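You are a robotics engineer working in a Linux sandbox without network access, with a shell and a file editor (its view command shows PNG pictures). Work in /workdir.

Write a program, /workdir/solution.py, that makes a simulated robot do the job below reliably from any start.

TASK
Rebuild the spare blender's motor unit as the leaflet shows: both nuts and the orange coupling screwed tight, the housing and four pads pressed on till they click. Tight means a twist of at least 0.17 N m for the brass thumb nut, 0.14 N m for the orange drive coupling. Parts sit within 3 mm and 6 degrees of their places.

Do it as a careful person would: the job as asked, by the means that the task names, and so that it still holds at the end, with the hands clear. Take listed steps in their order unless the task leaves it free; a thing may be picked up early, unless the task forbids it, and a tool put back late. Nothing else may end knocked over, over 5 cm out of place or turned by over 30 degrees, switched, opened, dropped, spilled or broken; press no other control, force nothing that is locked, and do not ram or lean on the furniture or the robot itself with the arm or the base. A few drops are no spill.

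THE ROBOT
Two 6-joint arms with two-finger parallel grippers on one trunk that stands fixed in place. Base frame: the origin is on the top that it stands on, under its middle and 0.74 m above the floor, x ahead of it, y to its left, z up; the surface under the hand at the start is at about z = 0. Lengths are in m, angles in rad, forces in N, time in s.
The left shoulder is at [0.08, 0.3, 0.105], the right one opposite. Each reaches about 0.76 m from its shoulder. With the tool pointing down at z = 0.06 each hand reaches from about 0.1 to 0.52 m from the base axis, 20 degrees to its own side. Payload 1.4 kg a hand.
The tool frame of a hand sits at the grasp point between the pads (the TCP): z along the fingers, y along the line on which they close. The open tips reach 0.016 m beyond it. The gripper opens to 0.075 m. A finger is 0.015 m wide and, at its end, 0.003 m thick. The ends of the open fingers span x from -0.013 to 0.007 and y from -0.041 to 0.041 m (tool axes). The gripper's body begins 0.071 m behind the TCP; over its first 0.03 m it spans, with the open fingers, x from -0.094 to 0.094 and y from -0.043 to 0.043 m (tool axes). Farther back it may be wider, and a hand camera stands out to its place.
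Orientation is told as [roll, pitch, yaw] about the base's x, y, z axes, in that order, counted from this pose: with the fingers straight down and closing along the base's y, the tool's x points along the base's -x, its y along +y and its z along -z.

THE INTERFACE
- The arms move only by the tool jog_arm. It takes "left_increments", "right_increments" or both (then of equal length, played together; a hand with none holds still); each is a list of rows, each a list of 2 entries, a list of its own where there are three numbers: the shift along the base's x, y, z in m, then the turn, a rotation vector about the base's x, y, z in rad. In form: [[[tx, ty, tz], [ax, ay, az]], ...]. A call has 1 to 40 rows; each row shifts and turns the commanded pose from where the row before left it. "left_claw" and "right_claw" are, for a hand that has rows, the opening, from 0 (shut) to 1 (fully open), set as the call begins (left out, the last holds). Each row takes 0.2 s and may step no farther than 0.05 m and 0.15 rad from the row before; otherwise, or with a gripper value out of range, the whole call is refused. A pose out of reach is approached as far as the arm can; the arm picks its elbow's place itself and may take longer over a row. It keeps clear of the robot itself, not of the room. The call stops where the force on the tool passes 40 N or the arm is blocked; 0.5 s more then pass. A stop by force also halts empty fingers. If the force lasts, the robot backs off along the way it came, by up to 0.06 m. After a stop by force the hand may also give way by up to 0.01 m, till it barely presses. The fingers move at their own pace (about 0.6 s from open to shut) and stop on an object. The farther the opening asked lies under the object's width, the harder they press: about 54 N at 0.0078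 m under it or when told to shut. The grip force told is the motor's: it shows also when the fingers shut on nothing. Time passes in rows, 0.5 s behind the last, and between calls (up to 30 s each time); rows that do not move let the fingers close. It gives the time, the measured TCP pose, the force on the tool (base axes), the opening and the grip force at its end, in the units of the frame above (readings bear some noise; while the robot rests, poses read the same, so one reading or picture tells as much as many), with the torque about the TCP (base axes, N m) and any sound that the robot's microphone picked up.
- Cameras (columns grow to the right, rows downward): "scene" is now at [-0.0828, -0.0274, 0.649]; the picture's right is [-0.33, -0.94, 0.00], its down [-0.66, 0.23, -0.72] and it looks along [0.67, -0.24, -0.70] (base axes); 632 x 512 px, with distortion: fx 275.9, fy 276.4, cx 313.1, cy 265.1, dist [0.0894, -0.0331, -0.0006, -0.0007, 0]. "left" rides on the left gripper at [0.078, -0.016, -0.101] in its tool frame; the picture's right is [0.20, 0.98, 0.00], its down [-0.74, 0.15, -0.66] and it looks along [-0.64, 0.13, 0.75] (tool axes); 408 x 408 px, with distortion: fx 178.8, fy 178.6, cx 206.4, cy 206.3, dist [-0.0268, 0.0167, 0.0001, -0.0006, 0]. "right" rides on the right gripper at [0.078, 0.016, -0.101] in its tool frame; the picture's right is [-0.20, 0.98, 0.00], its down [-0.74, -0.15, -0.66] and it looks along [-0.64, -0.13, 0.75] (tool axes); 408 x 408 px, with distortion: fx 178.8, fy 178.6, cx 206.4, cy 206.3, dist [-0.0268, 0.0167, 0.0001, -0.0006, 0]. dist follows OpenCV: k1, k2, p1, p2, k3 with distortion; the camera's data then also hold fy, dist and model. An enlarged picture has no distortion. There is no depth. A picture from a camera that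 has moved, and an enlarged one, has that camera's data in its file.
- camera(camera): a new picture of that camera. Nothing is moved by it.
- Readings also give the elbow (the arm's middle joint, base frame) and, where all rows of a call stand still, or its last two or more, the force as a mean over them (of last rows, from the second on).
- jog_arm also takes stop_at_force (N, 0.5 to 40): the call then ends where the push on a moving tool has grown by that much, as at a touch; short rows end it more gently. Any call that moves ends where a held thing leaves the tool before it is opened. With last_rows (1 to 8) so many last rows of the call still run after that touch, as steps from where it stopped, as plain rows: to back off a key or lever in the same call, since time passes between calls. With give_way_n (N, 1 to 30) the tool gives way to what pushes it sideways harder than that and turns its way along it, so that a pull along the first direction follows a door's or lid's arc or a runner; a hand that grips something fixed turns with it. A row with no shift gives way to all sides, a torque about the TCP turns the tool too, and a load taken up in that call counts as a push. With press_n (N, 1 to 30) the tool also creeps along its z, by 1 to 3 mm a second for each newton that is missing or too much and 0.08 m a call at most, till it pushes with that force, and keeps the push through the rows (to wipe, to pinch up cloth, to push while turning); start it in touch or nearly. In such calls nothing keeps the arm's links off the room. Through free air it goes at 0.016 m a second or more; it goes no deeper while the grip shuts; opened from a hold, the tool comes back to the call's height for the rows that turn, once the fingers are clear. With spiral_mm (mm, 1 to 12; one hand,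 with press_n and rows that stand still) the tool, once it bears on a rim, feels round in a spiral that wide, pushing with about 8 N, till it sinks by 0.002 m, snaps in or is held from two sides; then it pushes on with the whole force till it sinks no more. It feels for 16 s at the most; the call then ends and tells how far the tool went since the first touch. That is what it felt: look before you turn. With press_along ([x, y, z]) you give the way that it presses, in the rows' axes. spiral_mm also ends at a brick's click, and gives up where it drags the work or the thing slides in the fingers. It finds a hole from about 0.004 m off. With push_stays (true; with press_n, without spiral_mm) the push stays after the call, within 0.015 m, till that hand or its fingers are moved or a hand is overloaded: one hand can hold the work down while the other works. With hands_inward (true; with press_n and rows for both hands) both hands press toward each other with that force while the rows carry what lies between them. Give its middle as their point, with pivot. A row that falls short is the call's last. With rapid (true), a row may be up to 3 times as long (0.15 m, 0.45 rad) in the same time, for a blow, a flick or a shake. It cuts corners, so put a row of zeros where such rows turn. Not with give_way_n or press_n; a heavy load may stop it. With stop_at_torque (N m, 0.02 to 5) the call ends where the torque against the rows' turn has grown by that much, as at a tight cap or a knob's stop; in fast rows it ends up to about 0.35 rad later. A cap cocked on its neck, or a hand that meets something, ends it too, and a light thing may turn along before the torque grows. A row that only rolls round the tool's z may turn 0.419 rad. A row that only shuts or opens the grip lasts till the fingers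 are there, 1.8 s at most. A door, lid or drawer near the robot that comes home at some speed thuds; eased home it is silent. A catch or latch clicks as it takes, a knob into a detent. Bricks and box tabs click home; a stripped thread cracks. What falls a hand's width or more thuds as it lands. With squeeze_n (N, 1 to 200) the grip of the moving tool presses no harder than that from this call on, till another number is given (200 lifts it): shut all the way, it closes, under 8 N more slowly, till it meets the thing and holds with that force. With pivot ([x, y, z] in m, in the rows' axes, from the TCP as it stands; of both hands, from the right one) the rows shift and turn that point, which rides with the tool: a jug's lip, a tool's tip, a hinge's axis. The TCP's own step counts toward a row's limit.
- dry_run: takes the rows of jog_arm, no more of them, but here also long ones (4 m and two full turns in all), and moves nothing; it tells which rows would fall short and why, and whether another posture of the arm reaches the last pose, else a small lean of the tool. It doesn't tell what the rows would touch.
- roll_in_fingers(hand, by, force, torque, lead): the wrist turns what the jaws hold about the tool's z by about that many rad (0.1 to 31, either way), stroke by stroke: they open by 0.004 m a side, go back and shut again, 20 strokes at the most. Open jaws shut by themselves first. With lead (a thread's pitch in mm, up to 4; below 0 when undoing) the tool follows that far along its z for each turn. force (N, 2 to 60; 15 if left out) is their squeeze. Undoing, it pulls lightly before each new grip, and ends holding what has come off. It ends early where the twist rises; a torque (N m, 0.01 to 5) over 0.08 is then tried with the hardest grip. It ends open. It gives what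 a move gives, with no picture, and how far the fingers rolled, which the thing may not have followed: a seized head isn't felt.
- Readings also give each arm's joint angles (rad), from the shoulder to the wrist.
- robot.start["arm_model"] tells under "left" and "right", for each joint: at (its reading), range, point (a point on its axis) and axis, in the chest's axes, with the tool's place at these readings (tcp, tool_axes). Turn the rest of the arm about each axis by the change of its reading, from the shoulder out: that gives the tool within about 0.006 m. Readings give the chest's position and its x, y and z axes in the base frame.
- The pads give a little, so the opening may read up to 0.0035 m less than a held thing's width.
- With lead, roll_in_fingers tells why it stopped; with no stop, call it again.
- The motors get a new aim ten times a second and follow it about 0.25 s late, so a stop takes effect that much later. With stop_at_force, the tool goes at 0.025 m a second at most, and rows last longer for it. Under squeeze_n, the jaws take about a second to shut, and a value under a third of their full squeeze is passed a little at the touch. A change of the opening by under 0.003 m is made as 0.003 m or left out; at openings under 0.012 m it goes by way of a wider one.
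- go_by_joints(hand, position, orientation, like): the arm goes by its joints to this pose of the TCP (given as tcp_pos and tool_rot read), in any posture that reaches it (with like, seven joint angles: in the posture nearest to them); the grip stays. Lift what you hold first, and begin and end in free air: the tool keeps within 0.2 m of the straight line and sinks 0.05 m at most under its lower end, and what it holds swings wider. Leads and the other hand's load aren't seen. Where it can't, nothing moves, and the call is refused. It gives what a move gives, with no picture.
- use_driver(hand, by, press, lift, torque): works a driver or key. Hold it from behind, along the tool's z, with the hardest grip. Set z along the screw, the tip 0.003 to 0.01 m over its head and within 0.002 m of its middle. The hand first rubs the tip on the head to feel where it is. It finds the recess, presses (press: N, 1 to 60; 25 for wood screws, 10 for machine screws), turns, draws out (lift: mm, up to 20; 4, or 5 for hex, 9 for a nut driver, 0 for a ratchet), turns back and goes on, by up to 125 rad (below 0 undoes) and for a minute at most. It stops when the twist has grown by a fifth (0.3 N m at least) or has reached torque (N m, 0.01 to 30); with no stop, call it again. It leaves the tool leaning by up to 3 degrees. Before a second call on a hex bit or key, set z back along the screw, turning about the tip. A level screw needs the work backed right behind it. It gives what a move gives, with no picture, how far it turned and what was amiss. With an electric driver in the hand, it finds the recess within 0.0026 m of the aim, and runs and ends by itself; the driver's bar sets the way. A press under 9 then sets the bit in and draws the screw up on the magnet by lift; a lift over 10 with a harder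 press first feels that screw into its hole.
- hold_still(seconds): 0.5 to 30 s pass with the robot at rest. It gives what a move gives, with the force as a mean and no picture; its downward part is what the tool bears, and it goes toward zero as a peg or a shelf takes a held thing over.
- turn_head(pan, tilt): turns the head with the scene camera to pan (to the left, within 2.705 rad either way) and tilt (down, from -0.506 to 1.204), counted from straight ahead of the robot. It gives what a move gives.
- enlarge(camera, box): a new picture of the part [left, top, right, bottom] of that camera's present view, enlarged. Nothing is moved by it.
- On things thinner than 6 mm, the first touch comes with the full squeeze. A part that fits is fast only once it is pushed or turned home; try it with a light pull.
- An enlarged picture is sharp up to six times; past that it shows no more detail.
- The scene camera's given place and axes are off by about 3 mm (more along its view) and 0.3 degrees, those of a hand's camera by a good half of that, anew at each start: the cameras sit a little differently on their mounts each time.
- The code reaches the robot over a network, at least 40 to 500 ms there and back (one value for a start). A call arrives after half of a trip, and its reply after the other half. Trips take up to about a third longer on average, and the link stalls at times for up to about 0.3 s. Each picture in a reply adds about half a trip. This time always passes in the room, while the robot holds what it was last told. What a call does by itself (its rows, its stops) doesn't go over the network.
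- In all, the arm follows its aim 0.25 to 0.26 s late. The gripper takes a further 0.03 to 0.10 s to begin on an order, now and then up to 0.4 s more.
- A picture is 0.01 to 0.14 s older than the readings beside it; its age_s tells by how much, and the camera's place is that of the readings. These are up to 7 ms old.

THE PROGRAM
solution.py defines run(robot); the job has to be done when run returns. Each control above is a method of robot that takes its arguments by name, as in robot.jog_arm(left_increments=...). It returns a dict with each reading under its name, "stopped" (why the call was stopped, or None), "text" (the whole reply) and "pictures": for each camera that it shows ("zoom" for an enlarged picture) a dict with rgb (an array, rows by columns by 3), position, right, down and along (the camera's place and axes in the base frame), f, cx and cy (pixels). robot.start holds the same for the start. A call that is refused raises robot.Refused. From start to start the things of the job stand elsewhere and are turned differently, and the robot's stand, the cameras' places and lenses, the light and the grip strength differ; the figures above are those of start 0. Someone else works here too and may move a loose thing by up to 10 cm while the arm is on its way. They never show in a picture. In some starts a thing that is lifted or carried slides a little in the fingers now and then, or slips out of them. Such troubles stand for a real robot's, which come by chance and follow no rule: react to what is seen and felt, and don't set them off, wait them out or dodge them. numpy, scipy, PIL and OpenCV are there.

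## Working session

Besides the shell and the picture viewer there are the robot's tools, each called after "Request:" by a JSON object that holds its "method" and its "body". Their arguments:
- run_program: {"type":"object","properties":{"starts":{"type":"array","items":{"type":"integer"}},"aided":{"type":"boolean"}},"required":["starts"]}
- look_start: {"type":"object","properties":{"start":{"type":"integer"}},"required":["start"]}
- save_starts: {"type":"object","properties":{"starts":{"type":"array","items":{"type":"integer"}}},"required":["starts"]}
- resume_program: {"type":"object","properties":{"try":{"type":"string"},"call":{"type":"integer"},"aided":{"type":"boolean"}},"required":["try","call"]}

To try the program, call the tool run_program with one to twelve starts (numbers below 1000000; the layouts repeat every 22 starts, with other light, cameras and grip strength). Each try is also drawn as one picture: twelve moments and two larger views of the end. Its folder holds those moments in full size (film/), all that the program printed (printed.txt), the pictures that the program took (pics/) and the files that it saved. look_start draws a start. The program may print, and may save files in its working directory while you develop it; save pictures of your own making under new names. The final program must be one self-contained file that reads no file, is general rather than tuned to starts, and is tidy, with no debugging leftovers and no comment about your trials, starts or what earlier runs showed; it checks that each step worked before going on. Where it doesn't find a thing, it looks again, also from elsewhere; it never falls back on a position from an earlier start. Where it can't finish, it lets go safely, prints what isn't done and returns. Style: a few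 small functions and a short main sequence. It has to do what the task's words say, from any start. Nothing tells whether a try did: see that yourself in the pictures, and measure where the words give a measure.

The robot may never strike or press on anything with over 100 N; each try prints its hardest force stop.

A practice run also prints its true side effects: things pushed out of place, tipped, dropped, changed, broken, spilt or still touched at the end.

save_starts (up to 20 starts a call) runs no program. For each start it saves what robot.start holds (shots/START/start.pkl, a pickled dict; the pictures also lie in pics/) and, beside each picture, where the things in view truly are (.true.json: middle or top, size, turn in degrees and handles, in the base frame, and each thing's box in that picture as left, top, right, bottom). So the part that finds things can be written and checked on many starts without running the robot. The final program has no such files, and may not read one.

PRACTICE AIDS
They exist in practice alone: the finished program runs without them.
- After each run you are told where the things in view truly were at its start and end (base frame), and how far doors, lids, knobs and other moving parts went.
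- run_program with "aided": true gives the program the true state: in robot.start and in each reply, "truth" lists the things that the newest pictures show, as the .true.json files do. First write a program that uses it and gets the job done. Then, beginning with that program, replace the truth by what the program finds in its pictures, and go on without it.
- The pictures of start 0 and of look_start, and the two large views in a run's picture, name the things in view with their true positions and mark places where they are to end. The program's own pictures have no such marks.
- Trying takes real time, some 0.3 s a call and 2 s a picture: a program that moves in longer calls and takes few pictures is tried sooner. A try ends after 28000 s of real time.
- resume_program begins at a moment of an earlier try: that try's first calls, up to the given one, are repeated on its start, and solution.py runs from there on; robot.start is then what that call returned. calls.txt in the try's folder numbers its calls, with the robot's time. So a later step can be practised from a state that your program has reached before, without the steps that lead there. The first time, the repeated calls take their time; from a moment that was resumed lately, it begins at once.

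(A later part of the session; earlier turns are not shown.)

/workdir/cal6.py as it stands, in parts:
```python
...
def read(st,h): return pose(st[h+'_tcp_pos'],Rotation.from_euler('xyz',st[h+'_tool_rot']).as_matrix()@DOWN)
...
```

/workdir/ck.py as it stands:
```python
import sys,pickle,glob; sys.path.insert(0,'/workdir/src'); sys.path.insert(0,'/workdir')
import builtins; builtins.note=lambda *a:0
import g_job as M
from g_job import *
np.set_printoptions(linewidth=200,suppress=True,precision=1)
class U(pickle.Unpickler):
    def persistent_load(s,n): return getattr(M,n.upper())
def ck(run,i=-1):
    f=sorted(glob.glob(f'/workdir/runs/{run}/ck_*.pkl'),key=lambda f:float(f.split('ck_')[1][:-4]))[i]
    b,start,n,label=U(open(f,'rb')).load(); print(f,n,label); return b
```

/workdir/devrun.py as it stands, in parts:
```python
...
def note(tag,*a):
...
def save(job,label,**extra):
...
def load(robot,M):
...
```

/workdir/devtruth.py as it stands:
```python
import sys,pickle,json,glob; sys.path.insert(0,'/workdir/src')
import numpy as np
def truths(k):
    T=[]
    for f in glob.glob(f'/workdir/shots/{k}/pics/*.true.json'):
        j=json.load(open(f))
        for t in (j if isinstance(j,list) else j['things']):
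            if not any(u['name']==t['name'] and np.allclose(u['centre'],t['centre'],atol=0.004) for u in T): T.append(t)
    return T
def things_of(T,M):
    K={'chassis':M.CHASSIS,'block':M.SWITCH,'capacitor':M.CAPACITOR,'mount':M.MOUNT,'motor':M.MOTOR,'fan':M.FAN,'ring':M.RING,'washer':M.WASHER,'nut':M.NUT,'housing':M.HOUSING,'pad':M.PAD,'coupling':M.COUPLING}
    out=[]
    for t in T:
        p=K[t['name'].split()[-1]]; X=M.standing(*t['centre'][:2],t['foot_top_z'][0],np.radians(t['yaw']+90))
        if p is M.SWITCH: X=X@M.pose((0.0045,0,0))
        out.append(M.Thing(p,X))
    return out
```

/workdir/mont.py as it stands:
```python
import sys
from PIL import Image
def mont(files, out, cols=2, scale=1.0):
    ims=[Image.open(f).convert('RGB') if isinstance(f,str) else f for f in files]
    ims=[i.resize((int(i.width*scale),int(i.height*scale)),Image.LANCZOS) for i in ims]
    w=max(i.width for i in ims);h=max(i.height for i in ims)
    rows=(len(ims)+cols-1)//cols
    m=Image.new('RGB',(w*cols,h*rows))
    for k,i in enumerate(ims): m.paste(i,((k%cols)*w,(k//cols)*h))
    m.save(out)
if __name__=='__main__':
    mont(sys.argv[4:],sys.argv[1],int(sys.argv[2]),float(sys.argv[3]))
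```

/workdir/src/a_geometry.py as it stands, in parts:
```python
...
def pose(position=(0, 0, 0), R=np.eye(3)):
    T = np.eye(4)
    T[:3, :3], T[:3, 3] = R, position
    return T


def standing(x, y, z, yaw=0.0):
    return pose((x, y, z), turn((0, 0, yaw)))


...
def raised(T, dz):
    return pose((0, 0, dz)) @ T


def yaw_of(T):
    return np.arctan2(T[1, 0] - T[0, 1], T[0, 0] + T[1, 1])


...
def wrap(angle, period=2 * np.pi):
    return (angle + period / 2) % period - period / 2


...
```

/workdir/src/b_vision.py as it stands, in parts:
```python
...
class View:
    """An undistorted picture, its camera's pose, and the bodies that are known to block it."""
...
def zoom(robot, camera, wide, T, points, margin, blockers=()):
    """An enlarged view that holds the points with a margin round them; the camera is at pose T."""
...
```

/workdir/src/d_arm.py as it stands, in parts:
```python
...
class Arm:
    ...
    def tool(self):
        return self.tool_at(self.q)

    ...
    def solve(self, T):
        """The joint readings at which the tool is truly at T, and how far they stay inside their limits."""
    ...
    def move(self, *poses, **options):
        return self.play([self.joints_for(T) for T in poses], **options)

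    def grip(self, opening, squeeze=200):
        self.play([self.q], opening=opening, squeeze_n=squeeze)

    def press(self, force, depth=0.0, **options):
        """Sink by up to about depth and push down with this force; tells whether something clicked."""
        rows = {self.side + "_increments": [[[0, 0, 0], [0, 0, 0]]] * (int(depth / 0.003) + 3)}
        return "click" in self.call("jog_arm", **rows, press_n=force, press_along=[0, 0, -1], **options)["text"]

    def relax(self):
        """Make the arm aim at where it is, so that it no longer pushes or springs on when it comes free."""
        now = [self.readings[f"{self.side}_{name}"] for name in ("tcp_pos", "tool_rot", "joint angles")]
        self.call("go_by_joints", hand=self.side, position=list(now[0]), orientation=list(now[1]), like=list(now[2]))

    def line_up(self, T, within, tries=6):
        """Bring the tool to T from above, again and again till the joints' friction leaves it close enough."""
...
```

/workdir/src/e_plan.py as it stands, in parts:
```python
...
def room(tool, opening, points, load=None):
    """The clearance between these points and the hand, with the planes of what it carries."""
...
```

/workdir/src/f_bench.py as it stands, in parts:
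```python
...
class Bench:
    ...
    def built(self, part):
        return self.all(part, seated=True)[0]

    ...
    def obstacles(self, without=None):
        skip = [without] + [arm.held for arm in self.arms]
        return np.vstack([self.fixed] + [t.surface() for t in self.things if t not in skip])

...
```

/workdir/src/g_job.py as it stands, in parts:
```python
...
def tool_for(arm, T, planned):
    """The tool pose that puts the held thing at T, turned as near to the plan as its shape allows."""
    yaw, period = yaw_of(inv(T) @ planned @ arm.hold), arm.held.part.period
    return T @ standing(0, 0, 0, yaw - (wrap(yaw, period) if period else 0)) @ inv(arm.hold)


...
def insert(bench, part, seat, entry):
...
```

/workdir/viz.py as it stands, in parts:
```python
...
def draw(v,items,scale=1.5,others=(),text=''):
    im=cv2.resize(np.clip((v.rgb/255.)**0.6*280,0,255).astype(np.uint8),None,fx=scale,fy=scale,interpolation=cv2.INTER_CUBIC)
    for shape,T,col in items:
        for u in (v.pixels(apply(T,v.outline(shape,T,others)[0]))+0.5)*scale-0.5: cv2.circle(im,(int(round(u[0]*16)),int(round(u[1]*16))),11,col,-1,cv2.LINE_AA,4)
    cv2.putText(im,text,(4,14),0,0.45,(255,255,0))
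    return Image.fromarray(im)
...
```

```bash
cd /workdir; cat runs/016_start21/log.txt | cut -c1-250
```

```text
 484.6 range -2.1 1.9 q [ 544.8  452.5 1316.4 1300.  1616.1  126. ]
 493.0 line_up 1 [-0.1  0.8  0.5  4.1  1.7 -4.5]
 493.0 look #1 chassis 0.71 d [ 0.5  0.3 -0.3  3.2  4.1 -4.1] at [341.4  78.    0.4]
 493.0 held #2 nut 0.65 d [-0.1  0.   0.3  0.3  3.1 -0. ] at [378.2 112.1  93.3]
 500.2 line_up 2 [-0.2  0.  -0.6  1.6 -3.1 -4.9]
 500.2 hover rel [ 0.1 -0.  18.4] [-0.8  4.7] F [3.5, -4.6, 1.6] M [0.02, 0.01, 0.04] w 0.0208 23.1
 500.2     TRUE {'centre': [0.373, 0.109, 0.098], 'yaw': -23.0, 'tilt': 0, 'foot_top_z': [0.091, 0.105]}
 502.2 down rel [-0.6  1.  13.2] [-0.5  4.5] F [2.1, -1.0, 2.6] M [-0.06, -0.02, 0.02] w 0.0208 22.7
 502.2     TRUE {'centre': [0.372, 0.111, 0.094], 'yaw': -23.0, 'tilt': 0, 'foot_top_z': [0.086, 0.101]}
 503.7 relaxed rel [-1.3  1.4 13.1] [1.2 7.5] F [-0.8, 0.4, 0.6] M [0.01, -0.02, -0.01] w 0.0208 22.9
 503.7   < jog_arm the left tool went since the first touch: [0.0, 0.0001, -0.0014]
 521.9 spiral rel [-0.7  1.1  2.1] [-22.6  11.2] F [-2.8, 1.3, 10.0] M [0.03, -0.03, -0.02] w 0.0208 22.8
 521.9     TRUE {'centre': [0.372, 0.112, 0.085], 'yaw': -25.0, 'tilt': 0, 'foot_top_z': [0.078, 0.092]}
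 521.9 look #3 chassis 0.67 d [-0.3 -0.3 -1.6  6.7  4.6 -1.8] at [341.6  77.4  -1.3]
 521.9 held #4 nut 0.69 d [ 0.1  0.1  1.5 21.5 -3.  -0.1] at [378.7 113.7  76.3]
 521.9 seen rel [-0.7  2.2  5. ] [-3.3  7. ] F [-2.8, 1.3, 10.0] M [0.03, -0.03, -0.02] w 0.0208 22.8
 524.5 relaxed rel [-1.8  1.7  5.9] [-6.   9.3] F [-0.9, 1.1, -1.1] M [0.08, -0.17, 0.0] w 0.0208 22.4
 525.5 pushed rel [-1.   2.2  5.8] [-4.7  6.4] F [2.3, -1.7, 5.3] M [0.04, -0.06, 0.0] w 0.0208 23.3
 525.5     TRUE {'centre': [0.372, 0.112, 0.085], 'yaw': -25.0, 'tilt': 0, 'foot_top_z': [0.078, 0.092]}
 528.0 turned -0.80 rel [-0.2  1.2  5.6] [-17.1  -2.4] F [-6.5, 4.8, -0.5] M [-0.09, -0.15, 0.13] w 0.0208 22.6
 528.0     TRUE {'centre': [0.372, 0.112, 0.085], 'yaw': -69.0, 'tilt': 0, 'foot_top_z': [0.078, 0.092]}
 530.4 turned -0.80 rel [ 0.7 -0.1  6.2] [-18.3 -12.7] F [2.5, -0.5, 4.0] M [0.01, 0.04, 0.06] w 0.0208 23.2
 530.4     TRUE {'centre': [0.372, 0.112, 0.085], 'yaw': -115.0, 'tilt': 0, 'foot_top_z': [0.078, 0.092]}
 532.8 turned -0.80 rel [ 0.6 -1.3  5.7] [-16.1  -6.3] F [2.2, -1.6, 5.8] M [-0.01, -0.08, 0.05] w 0.0208 23.3
 532.8     TRUE {'centre': [0.372, 0.112, 0.085], 'yaw': -161.0, 'tilt': 0, 'foot_top_z': [0.078, 0.092]}
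 535.4 turned -0.80 rel [ 0.4 -1.1  5.8] [-22.  -12.8] F [5.2, -4.6, 8.1] M [0.17, 0.47, 0.15] w 0.021 23
 535.4     TRUE {'centre': [0.372, 0.112, 0.084], 'yaw': 153.0, 'tilt': 0, 'foot_top_z': [0.077, 0.091]}
 537.8 turned -0.80 rel [-29.1 -22.6   7.7] [-100.7   92.4] F [-3.5, -13.5, 9.7] M [1.52, 0.4, 1.05] w 0.0208 22.4
 537.8     TRUE {'centre': [0.343, 0.089, 0.086], 'yaw': 111.0, 'tilt': 4, 'foot_top_z': [0.078, 0.094]}
 537.8 held #5 nut 0.65 d [ -0.3  -0.2  -1.2  30.9 -12.8  -1.6] at [350.   88.7  77.8]
 537.8 seen rel [-29.4 -22.9   6.5] [-69.7  79.7] F [-3.5, -13.5, 9.7] M [1.52, 0.4, 1.05] w 0.0208 22.4
 539.8 relaxed rel [-35.8 -27.6   6.3] [-85.  100.1] F [-1.6, -0.9, -2.2] M [0.42, 0.19, 0.23] w 0.0208 22.7
 541.2 pulled rel [-36.2 -26.7   6.7] [-76.8 109.6] F [-5.4, 0.0, -8.5] M [0.14, -0.14, 0.25] w 0.0208 22.2
 541.2     TRUE {'centre': [0.339, 0.086, 0.084], 'yaw': 111.0, 'tilt': 0, 'foot_top_z': [0.077, 0.091]}
 542.6 relaxed rel [-36.4 -28.4   6.3] [-81.3 111.9] F [2.1, -0.9, 0.9] M [0.06, -0.01, 0.01] w 0.0208 22.4
 543.9 CHECKPOINT engaged call 266
 545.3 open rel [-30.8 -33.4   7.6] [-106.2   91.6] F [0.9, -3.1, 0.0] M [0.48, 0.63, 0.38] w 0.0385 0
 545.3     TRUE {'centre': [0.338, 0.086, 0.084], 'yaw': 112.0, 'tilt': 0, 'foot_top_z': [0.077, 0.091]}
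 548.9 back rel [-3.2  8.5  0.8] [  6.7 -23.6] F [0.2, 0.7, -1.7] M [0.05, -0.03, -0.08] w 0.0387 0.1
 549.9 back2 rel [-1.1  0.1 10.7] [  1.9 -15.3] F [-2.7, 0.9, -1.5] M [0.01, -0.03, -0.01] w 0.0387 0
 552.8 grip rel [-1.6 -1.4  9.3] [-0.9 -7.3] F [-3.2, 1.8, -1.6] M [0.0, 0.01, -0.03] w 0 0
 552.8     TRUE {'centre': [0.339, 0.086, 0.085], 'yaw': -165.0, 'tilt': 0, 'foot_top_z': [0.078, 0.092]}
 556.3 turned rel [ 5.6 -1.2  6.5] [ 9.3 -8.5] F [0.1, 0.8, -0.2] M [-0.05, -0.03, 0.1] w 0 0
 556.3     TRUE {'centre': [0.339, 0.086, 0.085], 'yaw': -165.0, 'tilt': 0, 'foot_top_z': [0.078, 0.092]}
 556.3 held #6 nut 0.28 d [-2.8  1.4  1.  -3.8 -7.5 -0.1] at [382.2 111.8  78.8]
```

```bash
cd /workdir && cat viz.py | head -40; cat /tmp/c1.py | head -20; cat > /tmp/v1.py <<'E'
import sys; sys.path.insert(0,'/workdir')
from ck import *
from viz import draw
from PIL import Image
def loadv(f):
    d=pickle.load(open(f,'rb')); v=View({'rgb':cv2.imdecode(d['rgb'],1),'f':d['f'],'cx':d['centre'][0],'cy':d['centre'][1]},d['T'],d['blockers']); return v,d
if __name__=='__main__':
    v,d=loadv('/workdir/runs/016_start21/v/001.pkl'); print(v.f,v.rgb.shape)
    draw(v,[(CHASSIS.shape,d['fit'],(0,255,0))],2.6,d['others']).save('/tmp/a.png')
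E
python3 /tmp/v1.py
```

```text
import sys,pickle; sys.path.insert(0,'/workdir/src'); sys.path.insert(0,'/workdir')
from b_vision import *
from PIL import Image
from mont import mont
np.set_printoptions(linewidth=200,suppress=True,precision=2)
def draw(v,items,scale=1.5,others=(),text=''):
    im=cv2.resize(np.clip((v.rgb/255.)**0.6*280,0,255).astype(np.uint8),None,fx=scale,fy=scale,interpolation=cv2.INTER_CUBIC)
    for shape,T,col in items:
        for u in (v.pixels(apply(T,v.outline(shape,T,others)[0]))+0.5)*scale-0.5: cv2.circle(im,(int(round(u[0]*16)),int(round(u[1]*16))),11,col,-1,cv2.LINE_AA,4)
    cv2.putText(im,text,(4,14),0,0.45,(255,255,0))
    return Image.fromarray(im)
def calib(make,d,views,Ts,rounds=8,free=None):
    d=dict(d); free=free or list(d); n=len(free); m=len(views)
    from scipy.spatial import cKDTree
    for rnd in range(rounds):
        M=make(**d); win=max(2.5,8-1.2*rnd); H=np.zeros((n+6*m,)*2); b=np.zeros(n+6*m); H[:n,:n]=np.eye(n)*0.3; sc=[]
        for i,v in enumerate(views):
            Ts[i],s=fit(v,M,Ts[i],(.01,.01,.05,.05)); T=Ts[i]; sc.append(round(s,2)); eye=(inv(T)@v.T)[:3,3]
            pts=lambda M:np.vstack([e[0] for s in M for e in s.edges(eye)])
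            P,D=v.outline(M,T); U,N=v.normals(P,D,T); Q,g=v.edges_near(U,N,win); r=((Q-U)*N).sum(1); A0=pts(M); idx=cKDTree(A0).query(P)[1]
            J=np.zeros((len(P),n+6*m))
            for j,k in enumerate(free):
                for e in(1e-3,-1e-3):
                    A1=pts(make(**{**d,k:d[k]+e}))
                    if A1.shape==A0.shape and abs(A1-A0).max()<2e-5: J[:,j]=((v.pixels(apply(T,A1[idx]))-U)*N).sum(1)/e; break
            for j in range(6): e=np.eye(6)[j]*1e-6; J[:,n+6*i+j]=((v.pixels(apply(T@pose(e[:3],turn(e[3:])),P))-U)*N).sum(1)/1e-6
            w=np.clip((g-0.08)/0.25,0,1)/(1+(r/(0.4*win))**2)**2; H+=J.T@(J*w[:,None]); b+=J.T@(w*r); sl=slice(n+6*i,n+6*i+6); H[sl,sl]+=np.diag([1e4]*3+[400]*3)
        x=np.linalg.solve(H,b)
        for k,t in zip(free,x): d[k]+=t
        for i in range(m): e=x[n+6*i:n+6*i+6]; Ts[i]=Ts[i]@pose(e[:3],turn(e[3:]))
    sd=np.sqrt(np.diag(inv(H)))[:n]*0.5
    print(' '.join(f'{k}={d[k]:.2f}({s:.2f})' for k,s in zip(free,sd)),sc)
    return d,Ts
import sys; sys.path.insert(0,'/workdir')
from viz import *
from c_search import *
import glob
def loadv(f):
    d=pickle.load(open(f,'rb')); v=View(dict(rgb=cv2.imdecode(d['rgb'],1),f=d['f'],cx=d['centre'][0],cy=d['centre'][1]),d['T'],d.get('blockers',[])+d.get('others',[])); return v,d
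if __name__=='__main__':
    ims=[]
    for k in (0,6):
        v,th=pickle.load(open(f'/tmp/sv{k}.pkl','rb'))
        for n in ('switch','nut','pad','coupling','washer','ring'):
            T=next((T for m,T in th if m==n),None)
            if T is None: T=sightings(v,COUPLING,lambda T:MAT,1)[0]
            u=v.pixels(apply(T,np.array([0,0,globals()[n.upper()].height/2]))); h=65 if n in('switch','ring') else 35
            ims.append(Image.fromarray(v.rgb).crop((int(u[0]-h),int(u[1]-h),int(u[0]+h),int(u[1]+h))).resize((260,260),Image.BICUBIC))
    P=pickle.load(open('/workdir/runs/005_start2/data.pkl','rb'))['pics']; print([(i,p['tag'],p['cam']) for i,p in enumerate(P)])
    mont(ims,'/tmp/a.png',6)
322.0 (408, 408, 3)
```

View /tmp/a.png

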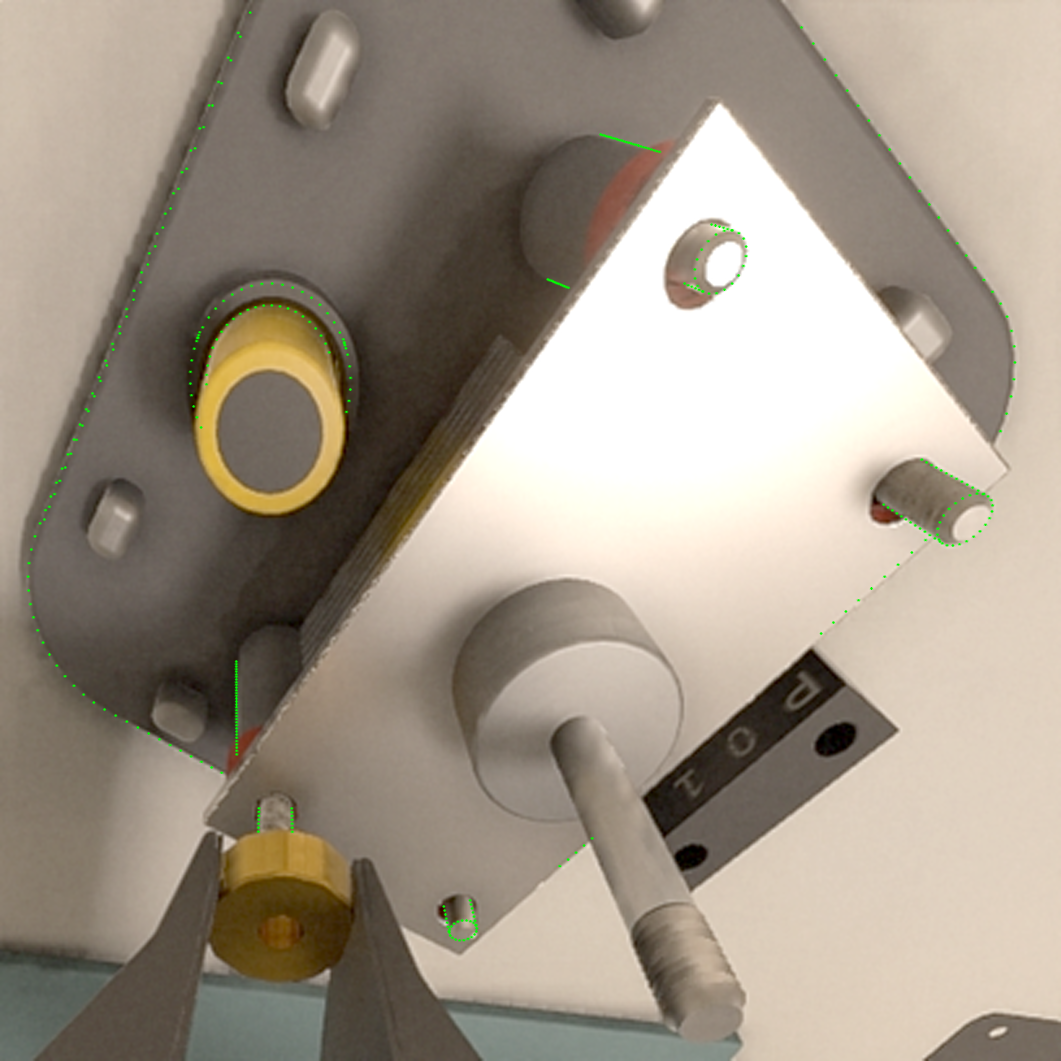

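```bash
cd /workdir && cat > /tmp/v2.py <<'E'
exec(open('/tmp/v1.py').read().split("if __name__")[0])
from mont import mont
ims=[]
for a,c in((1,2),(3,4)):
    v,d=loadv(f'/workdir/runs/016_start21/v/00{a}.pkl'); w,e=loadv(f'/workdir/runs/016_start21/v/00{c}.pkl')
    C=w.T@inv(v.T)@d['fit']; w.blockers=[]
    ims.append(draw(w,[(CHASSIS.shape,C,(255,0,0)),(NUT.shape,e['fit'],(0,255,0))],1.6))
    print(w.f,(inv(C)@e['fit'])[:3,3]*1000,(inv(w.T)@e['fit'])[:3,3]*1000, (inv(C)@w.T)[:3,3]*1000)
mont(ims,'/tmp/a.png',2)
E
python3 /tmp/v2.py
```

```text
1067.9 [21.4  45.02 93.03] [ -0.97 -16.44 138.97] [ 69.77 -29.42 201.21]
1069.1 [20.56 47.82 77.2 ] [ -1.02 -15.3  138.03] [ 67.28 -25.1  185.77]
```

View /tmp/a.png

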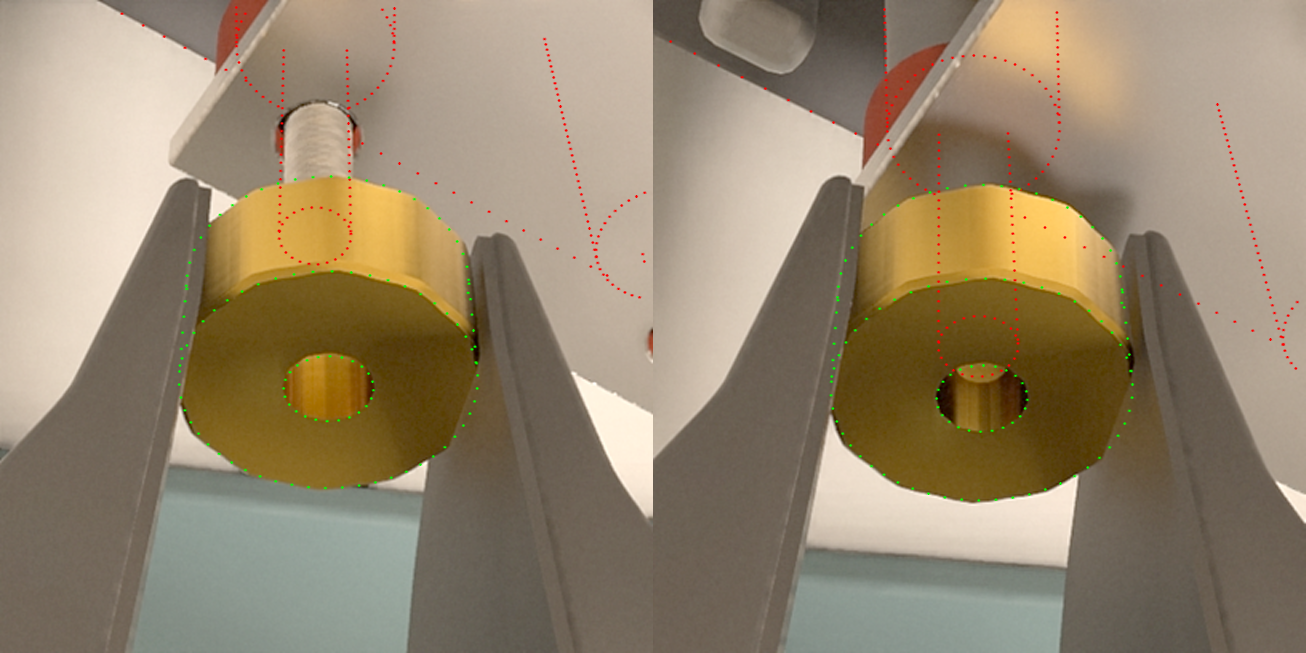

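```bash
cd /workdir
cat > solution.py <<'E'
import sys; sys.path.insert(0,'/workdir')
from devrun import *
import g_job as M
from g_job import *
def swung(T,axis,angle,dz=0): return standing(axis[0],axis[1],dz,angle)@pose((-axis[0],-axis[1],0))@T
def run(robot):
    robot,b,label=load(robot,M)
    arm=next(a for a in b.arms if a.held); nut=arm.held; ch=b.built(CHASSIS); seat,entry=NUT.seats[0]; place=b.extra['place']; S=arm.side
    over=lambda h: tool_for(arm,ch.T@raised(seat,h),place)
    def rd(tag,truth=False):
        N=arm.tool@arm.hold; x=''
        if truth:
            for t in robot.enlarge(camera=S,box=[0,0,408,408]).get('truth',[]):
                if 'nut' in t['name'] and t['centre'][2]>0.04 or 'chassis' in t['name']: x+=str([*t['centre'][:2],t['foot_top_z'][0],t['yaw']])
        note(tag,(N[:3,3]-(ch.T@seat)[:3,3]),'yaw %.0f'%np.degrees(yaw_of(N)),'F',arm.readings[S+'_ft_force'],'M',arm.readings[S+'_moment'],'w',arm.opening,arm.readings[S+'_finger_force'],x)
    axis=(ch.T@seat)[:3,3]; pts=b.obstacles(); pts=pts[pts[:,2]>axis[2]+0.018]
    ok=lambda a:arm.solve(swung(over(0),axis,a))[1]>0.08 and room(swung(over(0),axis,a),0.036,pts)>0.005
    lo=hi=0
    while ok(lo-0.05): lo-=0.05
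    while ok(hi+0.05): hi+=0.05
    note('range',lo,hi,'q',arm.q)
    arm.line_up(over(entry+0.002),0.0006); rd('hover',1)
    arm.move(over(0.002),pace=0.004); rd('down',1)
    if gap(over(0),arm.tool)[2]>0.009:
        arm.relax(); arm.press(4,spiral_mm=4); rd('spiral',1)
    arm.relax(); rd('relaxed')
    axis=(arm.tool@arm.hold)[:3,3]; base=raised(pose(axis-(ch.T@seat)[:3,3])@over(0),-0.002); at=0
    def sweep(a,z0,z1,step=0.42,**o):
        nonlocal at
        n=int(abs(a-at)/step)+1
        r=arm.move(*[swung(base,axis,x,z) for x,z in np.linspace((at,z0),(a,z1),n+1)[1:]],rapid=step>0.15,spin=0.45 if step>0.15 else 0.15,pace=0.1,**o); at=a; return r
    tight=0
    for i in range(22):
        arm.grip(NUT.width+0.014)
        sweep(hi,0.001,0.001); rd('back')
        arm.grip(0,15); rd('grip')
        r=sweep(lo,-0.002,-0.004,stop_at_torque=0.2); rd('TURNED %d'%i,1)
        if r:
            at=wrap(yaw_of(arm.tool@inv(base))-(lo+hi)/2)+(lo+hi)/2; tight+=1
            if tight==2: break
    arm.relax()
    arm.grip(NUT.width+0.014); sweep(hi,0,0); save(b,'snug',lo=lo,hi=hi,base=base,axis=axis,place=place)
    for sq in (10,25,200):
        arm.grip(0,sq); rd('grip %d'%sq,1)
        for k in range(7):
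            T=arm.tool; arm.move(swung(T,axis,-0.05-0.02*k)); rd('  step',1)
        arm.relax(); arm.grip(NUT.width+0.014); at=wrap(yaw_of(arm.tool@inv(base))-(lo+hi)/2)+(lo+hi)/2; sweep(hi,0,0)
E
```

```text
(no output)
```

Request:
{"method": "resume_program", "body": {"try": "012_start21", "call": 231, "aided": true}}

```text
start 21: the program ran to its end; ended at 726 s after 179 calls; force stops 0; side effects: none; picture: runs/017_start21/film.png
truly, at the start (base frame, m): blender chassis middle [0.334, 0.078, 0.044], turned -112.0 degrees; speed switch block middle [0.301, 0.294, 0.029], turned -89.0 degrees; yellow capacitor middle [0.303, 0.374, 0.029], turned -89.0 degrees; red rubber mount middle [0.217, 0.442, 0.013], turned -89.0 degrees; red rubber mount middle [0.218, 0.382, 0.013], turned -89.0 degrees; red rubber mount middle [0.219, 0.322, 0.013], turned -89.0 degrees; red rubber mount middle [0.221, 0.262, 0.013], turned -89.0 degrees; blender motor middle [0.406, 0.316, 0.072], turned -88.0 degrees; blue cooling fan middle [0.407, 0.456, 0.018], turned -89.0 degrees; cream seat ring middle [0.278, -0.191, 0.014], turned -92.0 degrees; green washer middle [0.357, -0.354, 0.018], turned -92.0 degrees; brass thumb nut middle [0.301, 0.484, 0.015], turned -89.0 degrees; brass thumb nut middle [0.302, 0.429, 0.015], turned -89.0 degrees; cream housing middle [0.407, -0.207, 0.067], turned -92.0 degrees; grey jug pad middle [0.22, -0.144, 0.016], turned -92.0 degrees; grey jug pad middle [0.217, -0.204, 0.016], turned -92.0 degrees
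truly, at the end (base frame, m): blender chassis middle [0.336, 0.078, 0.044], turned -114.0 degrees; speed switch block middle [0.279, 0.103, 0.035], turned 67.0 degrees; yellow capacitor middle [0.384, 0.057, 0.035], turned -142.0 degrees; red rubber mount middle [0.335, 0.13, 0.063], turned -148.0 degrees; red rubber mount middle [0.338, 0.028, 0.063], turned 155.0 degrees; red rubber mount middle [0.297, 0.046, 0.063], turned 153.0 degrees; blender motor middle [0.335, 0.079, 0.082], turned -114.0 degrees; blue cooling fan middle [0.407, 0.456, 0.018], turned -89.0 degrees; cream seat ring middle [0.278, -0.191, 0.014], turned -92.0 degrees; green washer middle [0.357, -0.354, 0.018], turned -92.0 degrees; brass thumb nut middle [0.301, 0.484, 0.015], turned -89.0 degrees; brass thumb nut middle [0.375, 0.112, 0.079], turned -22.0 degrees; cream housing middle [0.407, -0.207, 0.067], turned -92.0 degrees; grey jug pad middle [0.22, -0.144, 0.016], turned -92.0 degrees; grey jug pad middle [0.217, -0.204, 0.016], turned -92.0 degrees; grey jug pad middle [0.215, -0.264, 0.016], turned -92.0 degrees
```

```bash
cd /workdir; cat runs/017_start21/log.txt | cut -c1-210
```

```text
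 484.6 range 0 1.9 q [ 544.8  452.5 1316.4 1300.  1616.1  126. ]
 486.7 line_up 0 [-0.3 -0.1 -0.2  2.3 -0.6 -1.2]
 486.7 hover [ 0.2  0.1 18. ] yaw -47 F [3.5, -2.5, 1.6] M [0.07, 0.01, 0.05] w 0.0208 22.8 [0.334, 0.078, 0.0, -112.0][0.37, 0.112, 0.091, -132.0]
 488.9 down [ 0.1  0.1 14.3] yaw -47 F [5.1, -3.0, 7.0] M [0.08, 0.0, 0.04] w 0.0208 22.6 [0.334, 0.078, 0.0, -112.0][0.369, 0.112, 0.088, -132.0]
 490.3   < jog_arm the left tool went since the first touch: [0.0025, -0.0005, -0.01] | stopped in row 3 (left hand): it sank and bears again, or is held from two sides; the commanded pose is now the measured o
 497.1 spiral [ 2.6 -0.6  4.3] yaw -47 F [0.4, -0.6, -0.2] M [-0.03, 0.13, -0.01] w 0.0208 22.6 [0.334, 0.078, 0.0, -112.0][0.372, 0.112, 0.078, -132.0]
 498.6 relaxed [ 2.5 -1.   4.3] yaw -47 F [-0.2, 0.3, -0.6] M [-0.02, 0.04, 0.02] w 0.0208 23 
 501.7 back [ 3.8 -0.3 -0.2] yaw 62 F [-0.4, 1.3, -1.1] M [-0.04, -0.01, -0.07] w 0.0367 0.1 
 503.7 grip [-0.1  0.7  0.1] yaw 62 F [1.9, -2.2, 0.6] M [0.05, -0.04, -0.05] w 0.0225 14.3 
 506.0 TURNED 0 [ 0.9 -0.3 -0. ] yaw -46 F [-8.3, 3.4, -0.4] M [0.03, -0.05, 0.1] w 0.0222 12.7 [0.334, 0.078, 0.0, -112.0][0.372, 0.112, 0.078, 124.0]
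 509.5 back [ 6.  -0.1  0.6] yaw 61 F [2.0, -1.7, 1.6] M [0.05, -0.01, -0.04] w 0.0362 0 
 511.5 grip [-0.1  0.2  0.9] yaw 61 F [2.2, -1.9, 0.8] M [0.04, 0.0, -0.03] w 0.0227 14.9 
 513.8 TURNED 1 [-0.5 -0.1  1.3] yaw -46 F [-1.6, 0.7, 0.7] M [0.17, -0.04, 0.07] w 0.0225 13.1 [0.334, 0.078, 0.0, -112.0][0.372, 0.112, 0.077, 27.0]
 517.4 back [ 6.3  1.7 -0.4] yaw 61 F [1.4, -0.1, 0.6] M [0.01, -0.12, -0.02] w 0.0365 0.4 
 519.4 grip [-0.4  1.2 -0.3] yaw 61 F [2.6, -1.1, 0.8] M [0.03, 0.02, -0.05] w 0.0225 14.4 
 521.7 TURNED 2 [ 0.9 -1.7 -0.7] yaw -45 F [-3.0, 1.0, -0.3] M [0.08, 0.08, 0.06] w 0.0222 12.5 [0.334, 0.078, 0.0, -112.0][0.372, 0.112, 0.077, -54.0]
 525.1 back [6.5 1.1 0.3] yaw 61 F [3.7, -1.8, 0.8] M [0.06, -0.09, -0.04] w 0.0362 0.9 
 527.2 grip [0.  1.6 0.5] yaw 61 F [1.9, -0.5, 1.0] M [0.04, -0.01, -0.01] w 0.022 14.1 
 529.4 TURNED 3 [-0.1 -0.5  0.9] yaw -46 F [-8.3, 4.9, -0.8] M [0.03, -0.16, 0.08] w 0.021 15.9 [0.334, 0.078, 0.0, -112.0][0.372, 0.112, 0.077, -131.0]
 532.8 back [ 6.4 -0.5  1. ] yaw 61 F [3.4, -1.8, -0.2] M [0.05, -0.07, -0.06] w 0.036 0.1 
 534.8 grip [-0.3 -0.4  1.6] yaw 61 F [2.8, -2.0, 0.3] M [0.03, -0.12, -0.02] w 0.0215 13.6 
 537.4 TURNED 4 [-0.5 -0.7  1.7] yaw -46 F [1.1, -1.8, 1.5] M [0.07, -0.01, 0.05] w 0.021 10.4 [0.334, 0.078, 0.0, -112.0][0.372, 0.112, 0.077, 139.0]
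 540.8 back [ 6.3  0.1 -1.6] yaw 61 F [-1.2, 0.7, -0.8] M [0.01, -0.09, -0.06] w 0.036 0.6 
 542.8 grip [ 0.   1.6 -1.2] yaw 61 F [0.9, -0.9, 1.5] M [0.01, -0.11, -0.03] w 0.0213 13.8 
 545.0 TURNED 5 [ 1.3 -0.9 -0.7] yaw -46 F [-2.4, 1.0, 0.4] M [0.18, -0.01, 0.05] w 0.021 11.9 [0.334, 0.078, 0.0, -112.0][0.372, 0.112, 0.076, 49.0]
 548.5 back [ 6.7 -1.9 -1.6] yaw 61 F [5.3, -3.5, 1.3] M [0.04, -0.06, -0.05] w 0.036 0.2 
 550.6 grip [-0.1 -1.1 -1.3] yaw 61 F [0.2, -0.1, 0.6] M [0.06, -0.11, -0.02] w 0.0215 14.1 
 552.7 TURNED 6 [-1.7  0.4 -0.9] yaw -46 F [-4.8, 1.6, -0.5] M [0.14, 0.02, 0.05] w 0.021 10.5 [0.334, 0.078, 0.0, -112.0][0.372, 0.112, 0.076, -41.0]
 556.2 back [6.7 0.6 1.9] yaw 61 F [1.4, -2.1, 0.7] M [0.05, -0.04, -0.06] w 0.036 0 
 558.2 grip [0.1 0.7 2. ] yaw 61 F [-0.4, 0.7, 0.4] M [-0.04, -0.07, 0.01] w 0.022 14.2 
 560.4 TURNED 7 [-0.8  0.6  2.3] yaw -45 F [-10.1, 2.6, 0.1] M [0.13, -0.16, 0.09] w 0.021 15.8 [0.334, 0.078, 0.0, -112.0][0.372, 0.112, 0.076, -131.0]
 563.9 back [ 6.9  0.1 -0.6] yaw 61 F [3.1, -2.3, 0.6] M [0.12, -0.08, -0.1] w 0.037 0.1 
 565.8 grip [-0.1  0.2 -0.4] yaw 61 F [0.2, -0.1, 0.0] M [-0.03, -0.13, 0.0] w 0.0215 12.1 
 568.4 TURNED 8 [-0.2 -0.4  0.1] yaw -45 F [-4.6, 2.1, 0.0] M [0.11, -0.02, 0.09] w 0.021 10.2 [0.334, 0.078, 0.0, -112.0][0.372, 0.112, 0.076, 139.0]
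 571.8 back [ 7.3  0.9 -1. ] yaw 61 F [-1.2, -0.5, -1.2] M [0.0, -0.08, -0.07] w 0.036 0 
 574.0 grip [ 0.   0.4 -0.6] yaw 61 F [0.6, -1.7, 1.4] M [0.05, -0.08, -0.02] w 0.0215 15.3 
 576.8 TURNED 9 [-0.2 -1.   0.1] yaw -46 F [-0.5, -0.9, 0.4] M [0.15, -0.01, 0.1] w 0.021 12.8 [0.334, 0.078, 0.0, -112.0][0.372, 0.112, 0.075, 49.0]
 580.5 back [ 6.2 -0.3  1.1] yaw 61 F [6.0, -3.7, 1.4] M [0.05, 0.04, -0.06] w 0.036 0.1 
 582.6 grip [-0.2  0.8  1.4] yaw 61 F [1.7, -1.1, -0.7] M [0.0, 0.04, -0.04] w 0.0215 13.3 
 584.9 TURNED 10 [ 0.5 -1.4  1.5] yaw -46 F [-8.8, 4.0, 0.7] M [0.03, -0.09, 0.1] w 0.021 10.4 [0.334, 0.078, 0.0, -112.0][0.372, 0.112, 0.075, -41.0]
 588.3 back [ 6.8  0.7 -1.5] yaw 61 F [5.8, -3.1, 1.4] M [0.08, 0.01, -0.06] w 0.036 0.9 
 590.3 grip [ 0.1  1.  -1.2] yaw 61 F [1.7, -0.6, 0.1] M [0.02, -0.03, -0.02] w 0.0217 14.5 
 592.5 TURNED 11 [ 1.5 -1.5 -0.8] yaw -46 F [-2.6, 1.3, 0.8] M [0.18, -0.02, 0.04] w 0.021 10.5 [0.334, 0.078, 0.0, -112.0][0.372, 0.112, 0.075, -131.0]
 596.0 back [ 7.3 -1.2  0.3] yaw 61 F [6.0, -4.5, 1.6] M [0.08, -0.01, -0.11] w 0.036 0 
 598.0 grip [ 0.3 -0.5  0.5] yaw 61 F [1.3, -0.5, 0.0] M [0.0, -0.03, -0.03] w 0.0213 14.1 
 600.2 TURNED 12 [-1.  -0.4  0.7] yaw -46 F [-4.4, 1.2, -0.6] M [0.11, -0.02, 0.08] w 0.021 12.7 [0.334, 0.078, 0.0, -112.0][0.372, 0.112, 0.075, 139.0]
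 603.6 back [ 7.1 -0.2 -0.3] yaw 61 F [2.2, -1.6, 0.4] M [0.04, -0.01, -0.07] w 0.036 0 
 605.6 grip [ 0.4  0.6 -0.2] yaw 61 F [-0.8, -0.6, 0.1] M [-0.04, -0.13, 0.0] w 0.0215 13.4 
 608.2 TURNED 13 [-0.7 -0.3  0. ] yaw -45 F [-4.8, 1.8, 0.6] M [0.12, -0.04, 0.08] w 0.021 11.1 [0.334, 0.078, 0.0, -112.0][0.372, 0.112, 0.074, 49.0]
 611.6 back [ 6.2  0.2 -0.2] yaw 61 F [6.4, -3.9, 2.3] M [0.06, 0.03, -0.06] w 0.036 0.1 
 613.6 grip [ 0.4  1.6 -0.3] yaw 61 F [2.5, -1.6, 1.4] M [0.05, 0.03, -0.03] w 0.022 14.5 
 616.1 TURNED 14 [ 1.5 -1.5  0.2] yaw -46 F [-6.8, 2.9, 0.0] M [0.09, -0.05, 0.04] w 0.0215 11.3 [0.334, 0.078, 0.0, -112.0][0.372, 0.112, 0.074, -34.0]
 619.6 back [6.7 0.9 0.1] yaw 61 F [-0.4, 0.1, -0.4] M [0.02, -0.09, -0.06] w 0.0365 0.7 
 621.6 grip [0.2 1.1 0.4] yaw 61 F [0.5, -0.2, -0.3] M [0.02, -0.06, -0.01] w 0.0225 13.2 
 624.2 TURNED 15 [ 1.  -1.   0.6] yaw -45 F [-9.2, 3.7, -0.4] M [0.03, -0.09, 0.08] w 0.0222 11.5 [0.334, 0.078, 0.0, -112.0][0.372, 0.112, 0.074, -112.0]
 627.6 back [ 6.7 -0.3  0.8] yaw 61 F [5.6, -4.3, 1.9] M [0.0, -0.08, -0.1] w 0.0365 1.1 
 629.6 grip [ 0.5 -0.1  0.9] yaw 61 F [2.6, -1.4, 2.3] M [0.04, 0.02, 0.0] w 0.0225 14.9 
 632.2 TURNED 16 [ 0.4 -0.6  1.1] yaw -46 F [-4.8, 1.1, 0.4] M [0.17, 0.0, 0.08] w 0.0222 13 [0.335, 0.078, 0.0, -112.0][0.372, 0.112, 0.074, 166.0]
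 635.8 back [ 6.6 -0.1  0.6] yaw 61 F [5.3, -2.6, 2.2] M [0.07, 0.01, -0.07] w 0.0362 0.8 
 637.9 grip [0.3 0.3 0.5] yaw 61 F [-0.2, -0.2, 0.0] M [-0.05, -0.09, -0.02] w 0.0225 14.5 
 640.0 TURNED 17 [ 0.5 -1.2  0.8] yaw -45 F [-7.0, 3.3, -0.9] M [0.0, -0.11, 0.09] w 0.0222 13 [0.335, 0.078, 0.0, -112.0][0.373, 0.112, 0.074, 77.0]
 643.7 back [7.1 0.6 0.3] yaw 61 F [6.9, -3.5, 2.0] M [0.1, 0.0, -0.1] w 0.0362 0.6 
 645.7 grip [ 0.6 -0.   0.4] yaw 61 F [-0.8, 2.1, -0.1] M [0.0, -0.07, -0.02] w 0.022 14.2 
 647.9 TURNED 18 [-1.3  0.2  1. ] yaw -45 F [-7.4, 3.4, 0.7] M [0.07, -0.12, 0.1] w 0.021 15.6 [0.335, 0.078, 0.0, -113.0][0.373, 0.112, 0.073, 4.0]
 651.3 back [ 7.7 -0.1 -1.2] yaw 61 F [2.7, -1.2, 0.1] M [0.05, -0.07, -0.11] w 0.037 0.4 
 653.4 grip [ 1.1  1.  -1.1] yaw 61 F [0.4, -2.3, 0.6] M [0.01, -0.02, -0.04] w 0.0215 10 
 656.0 TURNED 19 [ 0.9 -1.2 -0.6] yaw -45 F [-5.2, 3.7, 0.1] M [0.05, 0.01, 0.1] w 0.021 15.8 [0.335, 0.078, 0.0, -113.0][0.373, 0.112, 0.073, -86.0]
 659.4 back [7.7 0.  1.7] yaw 61 F [6.2, -4.5, 2.8] M [0.04, 0.0, -0.07] w 0.036 0.8 
 661.6 grip [ 0.9 -0.1  1.7] yaw 61 F [0.2, -1.4, 0.2] M [0.02, -0.04, -0.03] w 0.022 15.2 
 664.1 TURNED 20 [ 1.  -1.3  1.8] yaw -46 F [-4.1, 2.1, 0.2] M [0.11, -0.1, 0.07] w 0.021 9.7 [0.335, 0.078, 0.0, -113.0][0.373, 0.112, 0.073, -175.0]
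 667.5 back [ 7.  -1.7  0. ] yaw 61 F [7.7, -4.9, 1.6] M [0.04, -0.01, -0.04] w 0.036 0.1 
 669.5 grip [ 1.  -0.3  0.5] yaw 61 F [2.1, -1.3, 0.9] M [0.02, 0.04, -0.03] w 0.021 13.6 
 672.1 TURNED 21 [0.9 0.3 0.6] yaw -45 F [-8.6, 4.5, 0.8] M [0.06, -0.14, 0.06] w 0.021 13.2 [0.335, 0.078, 0.0, -113.0][0.373, 0.112, 0.073, 94.0]
 677.7 CHECKPOINT snug call 353
 679.6 grip 10 [ 1.2 -1.6 -1.4] yaw 61 F [1.7, -2.0, 0.4] M [0.08, -0.03, 0.0] w 0.0225 8.7 [0.335, 0.078, 0.0, -113.0][0.373, 0.112, 0.073, 94.0]
 680.9   step [ 1.3 -1.6 -1.4] yaw 59 F [2.4, -2.9, 0.7] M [0.02, 0.03, 0.03] w 0.0225 9.5 [0.335, 0.078, 0.0, -113.0][0.373, 0.112, 0.073, 93.0]
 682.3   step [ 0.7 -1.2 -1.4] yaw 55 F [-3.6, 1.2, 0.0] M [-0.06, -0.01, 0.08] w 0.0225 8.4 [0.335, 0.078, 0.0, -113.0][0.373, 0.112, 0.073, 90.0]
 683.8   step [ 0.8 -1.4 -1.2] yaw 51 F [1.7, -0.1, 0.4] M [-0.05, 0.03, 0.08] w 0.0225 8.2 [0.335, 0.078, 0.0, -113.0][0.373, 0.112, 0.073, 85.0]
 685.2   step [ 0.3 -1.5 -1.5] yaw 44 F [-1.6, 1.7, -0.4] M [-0.06, 0.04, 0.07] w 0.0225 8.4 [0.335, 0.078, 0.0, -113.0][0.373, 0.112, 0.073, 80.0]
 687.0   step [ 0.5 -0.5 -1.3] yaw 37 F [-7.6, 2.7, 0.6] M [-0.1, -0.12, 0.01] w 0.0215 21 [0.335, 0.078, 0.0, -113.0][0.373, 0.112, 0.073, 78.0]
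 688.6   step [ 0.7 -0.7 -0.9] yaw 28 F [-1.9, 1.3, 0.0] M [0.05, -0.01, 0.07] w 0.0213 7.8 [0.335, 0.078, 0.0, -113.0][0.373, 0.112, 0.073, 76.0]
 690.4   step [ 0.6 -0.9 -0.7] yaw 19 F [-1.5, 0.1, -0.1] M [0.02, 0.07, 0.09] w 0.021 7.4 [0.335, 0.078, 0.0, -113.0][0.373, 0.112, 0.073, 67.0]
 696.1 grip 25 [ 1.4 -0.2 -1.1] yaw 62 F [2.7, -1.6, 0.9] M [0.03, -0.09, -0.02] w 0.021 20.5 [0.335, 0.078, 0.0, -113.0][0.373, 0.112, 0.072, 67.0]
 697.6   step [ 1.3 -0.1 -1.3] yaw 59 F [-1.8, 0.2, 0.2] M [0.07, -0.09, 0.06] w 0.021 21 [0.335, 0.078, 0.0, -113.0][0.373, 0.112, 0.072, 65.0]
 699.0   step [ 1.   0.  -1.4] yaw 56 F [-0.1, -0.9, 0.2] M [0.01, 0.05, 0.08] w 0.021 20.9 [0.335, 0.078, 0.0, -113.0][0.373, 0.112, 0.072, 61.0]
 700.4   step [ 0.5  0.3 -1.3] yaw 51 F [-7.1, 2.4, -0.1] M [-0.13, -0.23, 0.1] w 0.0208 20.6 [0.335, 0.078, 0.0, -113.0][0.373, 0.112, 0.072, 56.0]
 701.8   step [ 0.8  0.3 -1.2] yaw 44 F [-1.8, 0.0, -0.4] M [-0.16, -0.18, 0.08] w 0.0208 20.5 [0.335, 0.078, 0.0, -113.0][0.373, 0.112, 0.072, 49.0]
 703.1   step [ 0.9  0.1 -1.4] yaw 37 F [-5.9, 1.3, -0.3] M [-0.07, -0.14, 0.1] w 0.0208 20.2 [0.335, 0.078, 0.0, -113.0][0.373, 0.112, 0.072, 42.0]
 704.8   step [ 1.8 -0.1 -1.2] yaw 29 F [-2.4, 0.2, -2.2] M [-0.12, -0.31, 0.35] w 0.0213 23.8 [0.335, 0.078, 0.0, -113.0][0.373, 0.112, 0.072, 32.0]
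 706.4   step [ 1.5  0.2 -0.9] yaw 19 F [-2.7, 0.1, -0.1] M [-0.04, -0.05, 0.16] w 0.021 21.4 [0.335, 0.078, 0.0, -113.0][0.373, 0.112, 0.072, 22.0]
 711.5 grip 200 [ 1.1 -0.9 -1.6] yaw 62 F [0.5, -0.1, 0.2] M [-0.04, -0.12, -0.06] w 0.0205 57.2 [0.335, 0.078, 0.0, -113.0][0.373, 0.112, 0.072, 21.0]
 713.1   step [ 1.1 -0.2 -1.6] yaw 60 F [-1.6, 0.5, 0.8] M [-0.03, -0.01, 0.11] w 0.0205 57.2 [0.335, 0.078, 0.0, -113.0][0.373, 0.112, 0.072, 20.0]
 714.7   step [ 1.1 -0.1 -1.7] yaw 56 F [-6.5, 2.3, 0.1] M [0.06, -0.04, 0.11] w 0.0205 56.6 [0.335, 0.078, 0.0, -113.0][0.373, 0.112, 0.072, 15.0]
 716.2   step [ 1.2 -0.1 -1.5] yaw 51 F [-2.4, 0.5, 0.5] M [0.03, 0.06, 0.08] w 0.0205 56.9 [0.335, 0.078, 0.0, -113.0][0.373, 0.112, 0.072, 10.0]
 717.7   step [ 1.1 -0.3 -1.5] yaw 45 F [-2.3, 0.3, -0.7] M [-0.01, -0.03, 0.06] w 0.0205 57.1 [0.335, 0.078, 0.0, -113.0][0.373, 0.112, 0.072, 4.0]
 719.1   step [ 0.7 -0.5 -1.5] yaw 37 F [-8.4, 4.4, -0.7] M [-0.29, -0.49, 0.09] w 0.0205 57.1 [0.335, 0.078, 0.0, -113.0][0.373, 0.112, 0.072, -4.0]
 720.8   step [ 1.  -1.  -1.3] yaw 31 F [-0.8, -0.2, -0.7] M [-0.13, -0.48, 0.64] w 0.0208 56.7 [0.335, 0.078, 0.0, -113.0][0.373, 0.112, 0.072, -10.0]
 722.4   step [ 3.2  0.2 -1.1] yaw 20 F [-8.5, 4.3, -0.2] M [-0.11, -0.25, 0.18] w 0.0205 57 [0.336, 0.078, 0.0, -114.0][0.375, 0.112, 0.072, -22.0]
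```

```bash
cd /workdir
ls runs/001_start0/pics runs/003_start0/pics | head -60; ls pics | head
```

```text
runs/001_start0/pics:
000_left.json
000_left.png
000_right.json
000_right.png
000_scene.json
000_scene.png
001_zoom.json
001_zoom.png
002_zoom.json
002_zoom.png
003_zoom.json
003_zoom.png
004_zoom.json
004_zoom.png
005_zoom.json
005_zoom.png
006_zoom.json
006_zoom.png
007_zoom.json
007_zoom.png
008_zoom.json
008_zoom.png
009_zoom.json
009_zoom.png
010_zoom.json
010_zoom.png
011_zoom.json
011_zoom.png

runs/003_start0/pics:
000_left.json
000_left.png
000_right.json
000_right.png
000_scene.json
000_scene.png
060_right.json
060_right.png
061_zoom.json
061_zoom.png
```

```bash
cd /workdir && python3 -c "
from mont import mont
import glob
mont(sorted(glob.glob('runs/001_start0/pics/*zoom.png'))[:6],'/tmp/a.png',3)
from PIL import Image
im=Image.open('/tmp/a.png'); print(im.size)"
```

```text
(1896, 1022)
```

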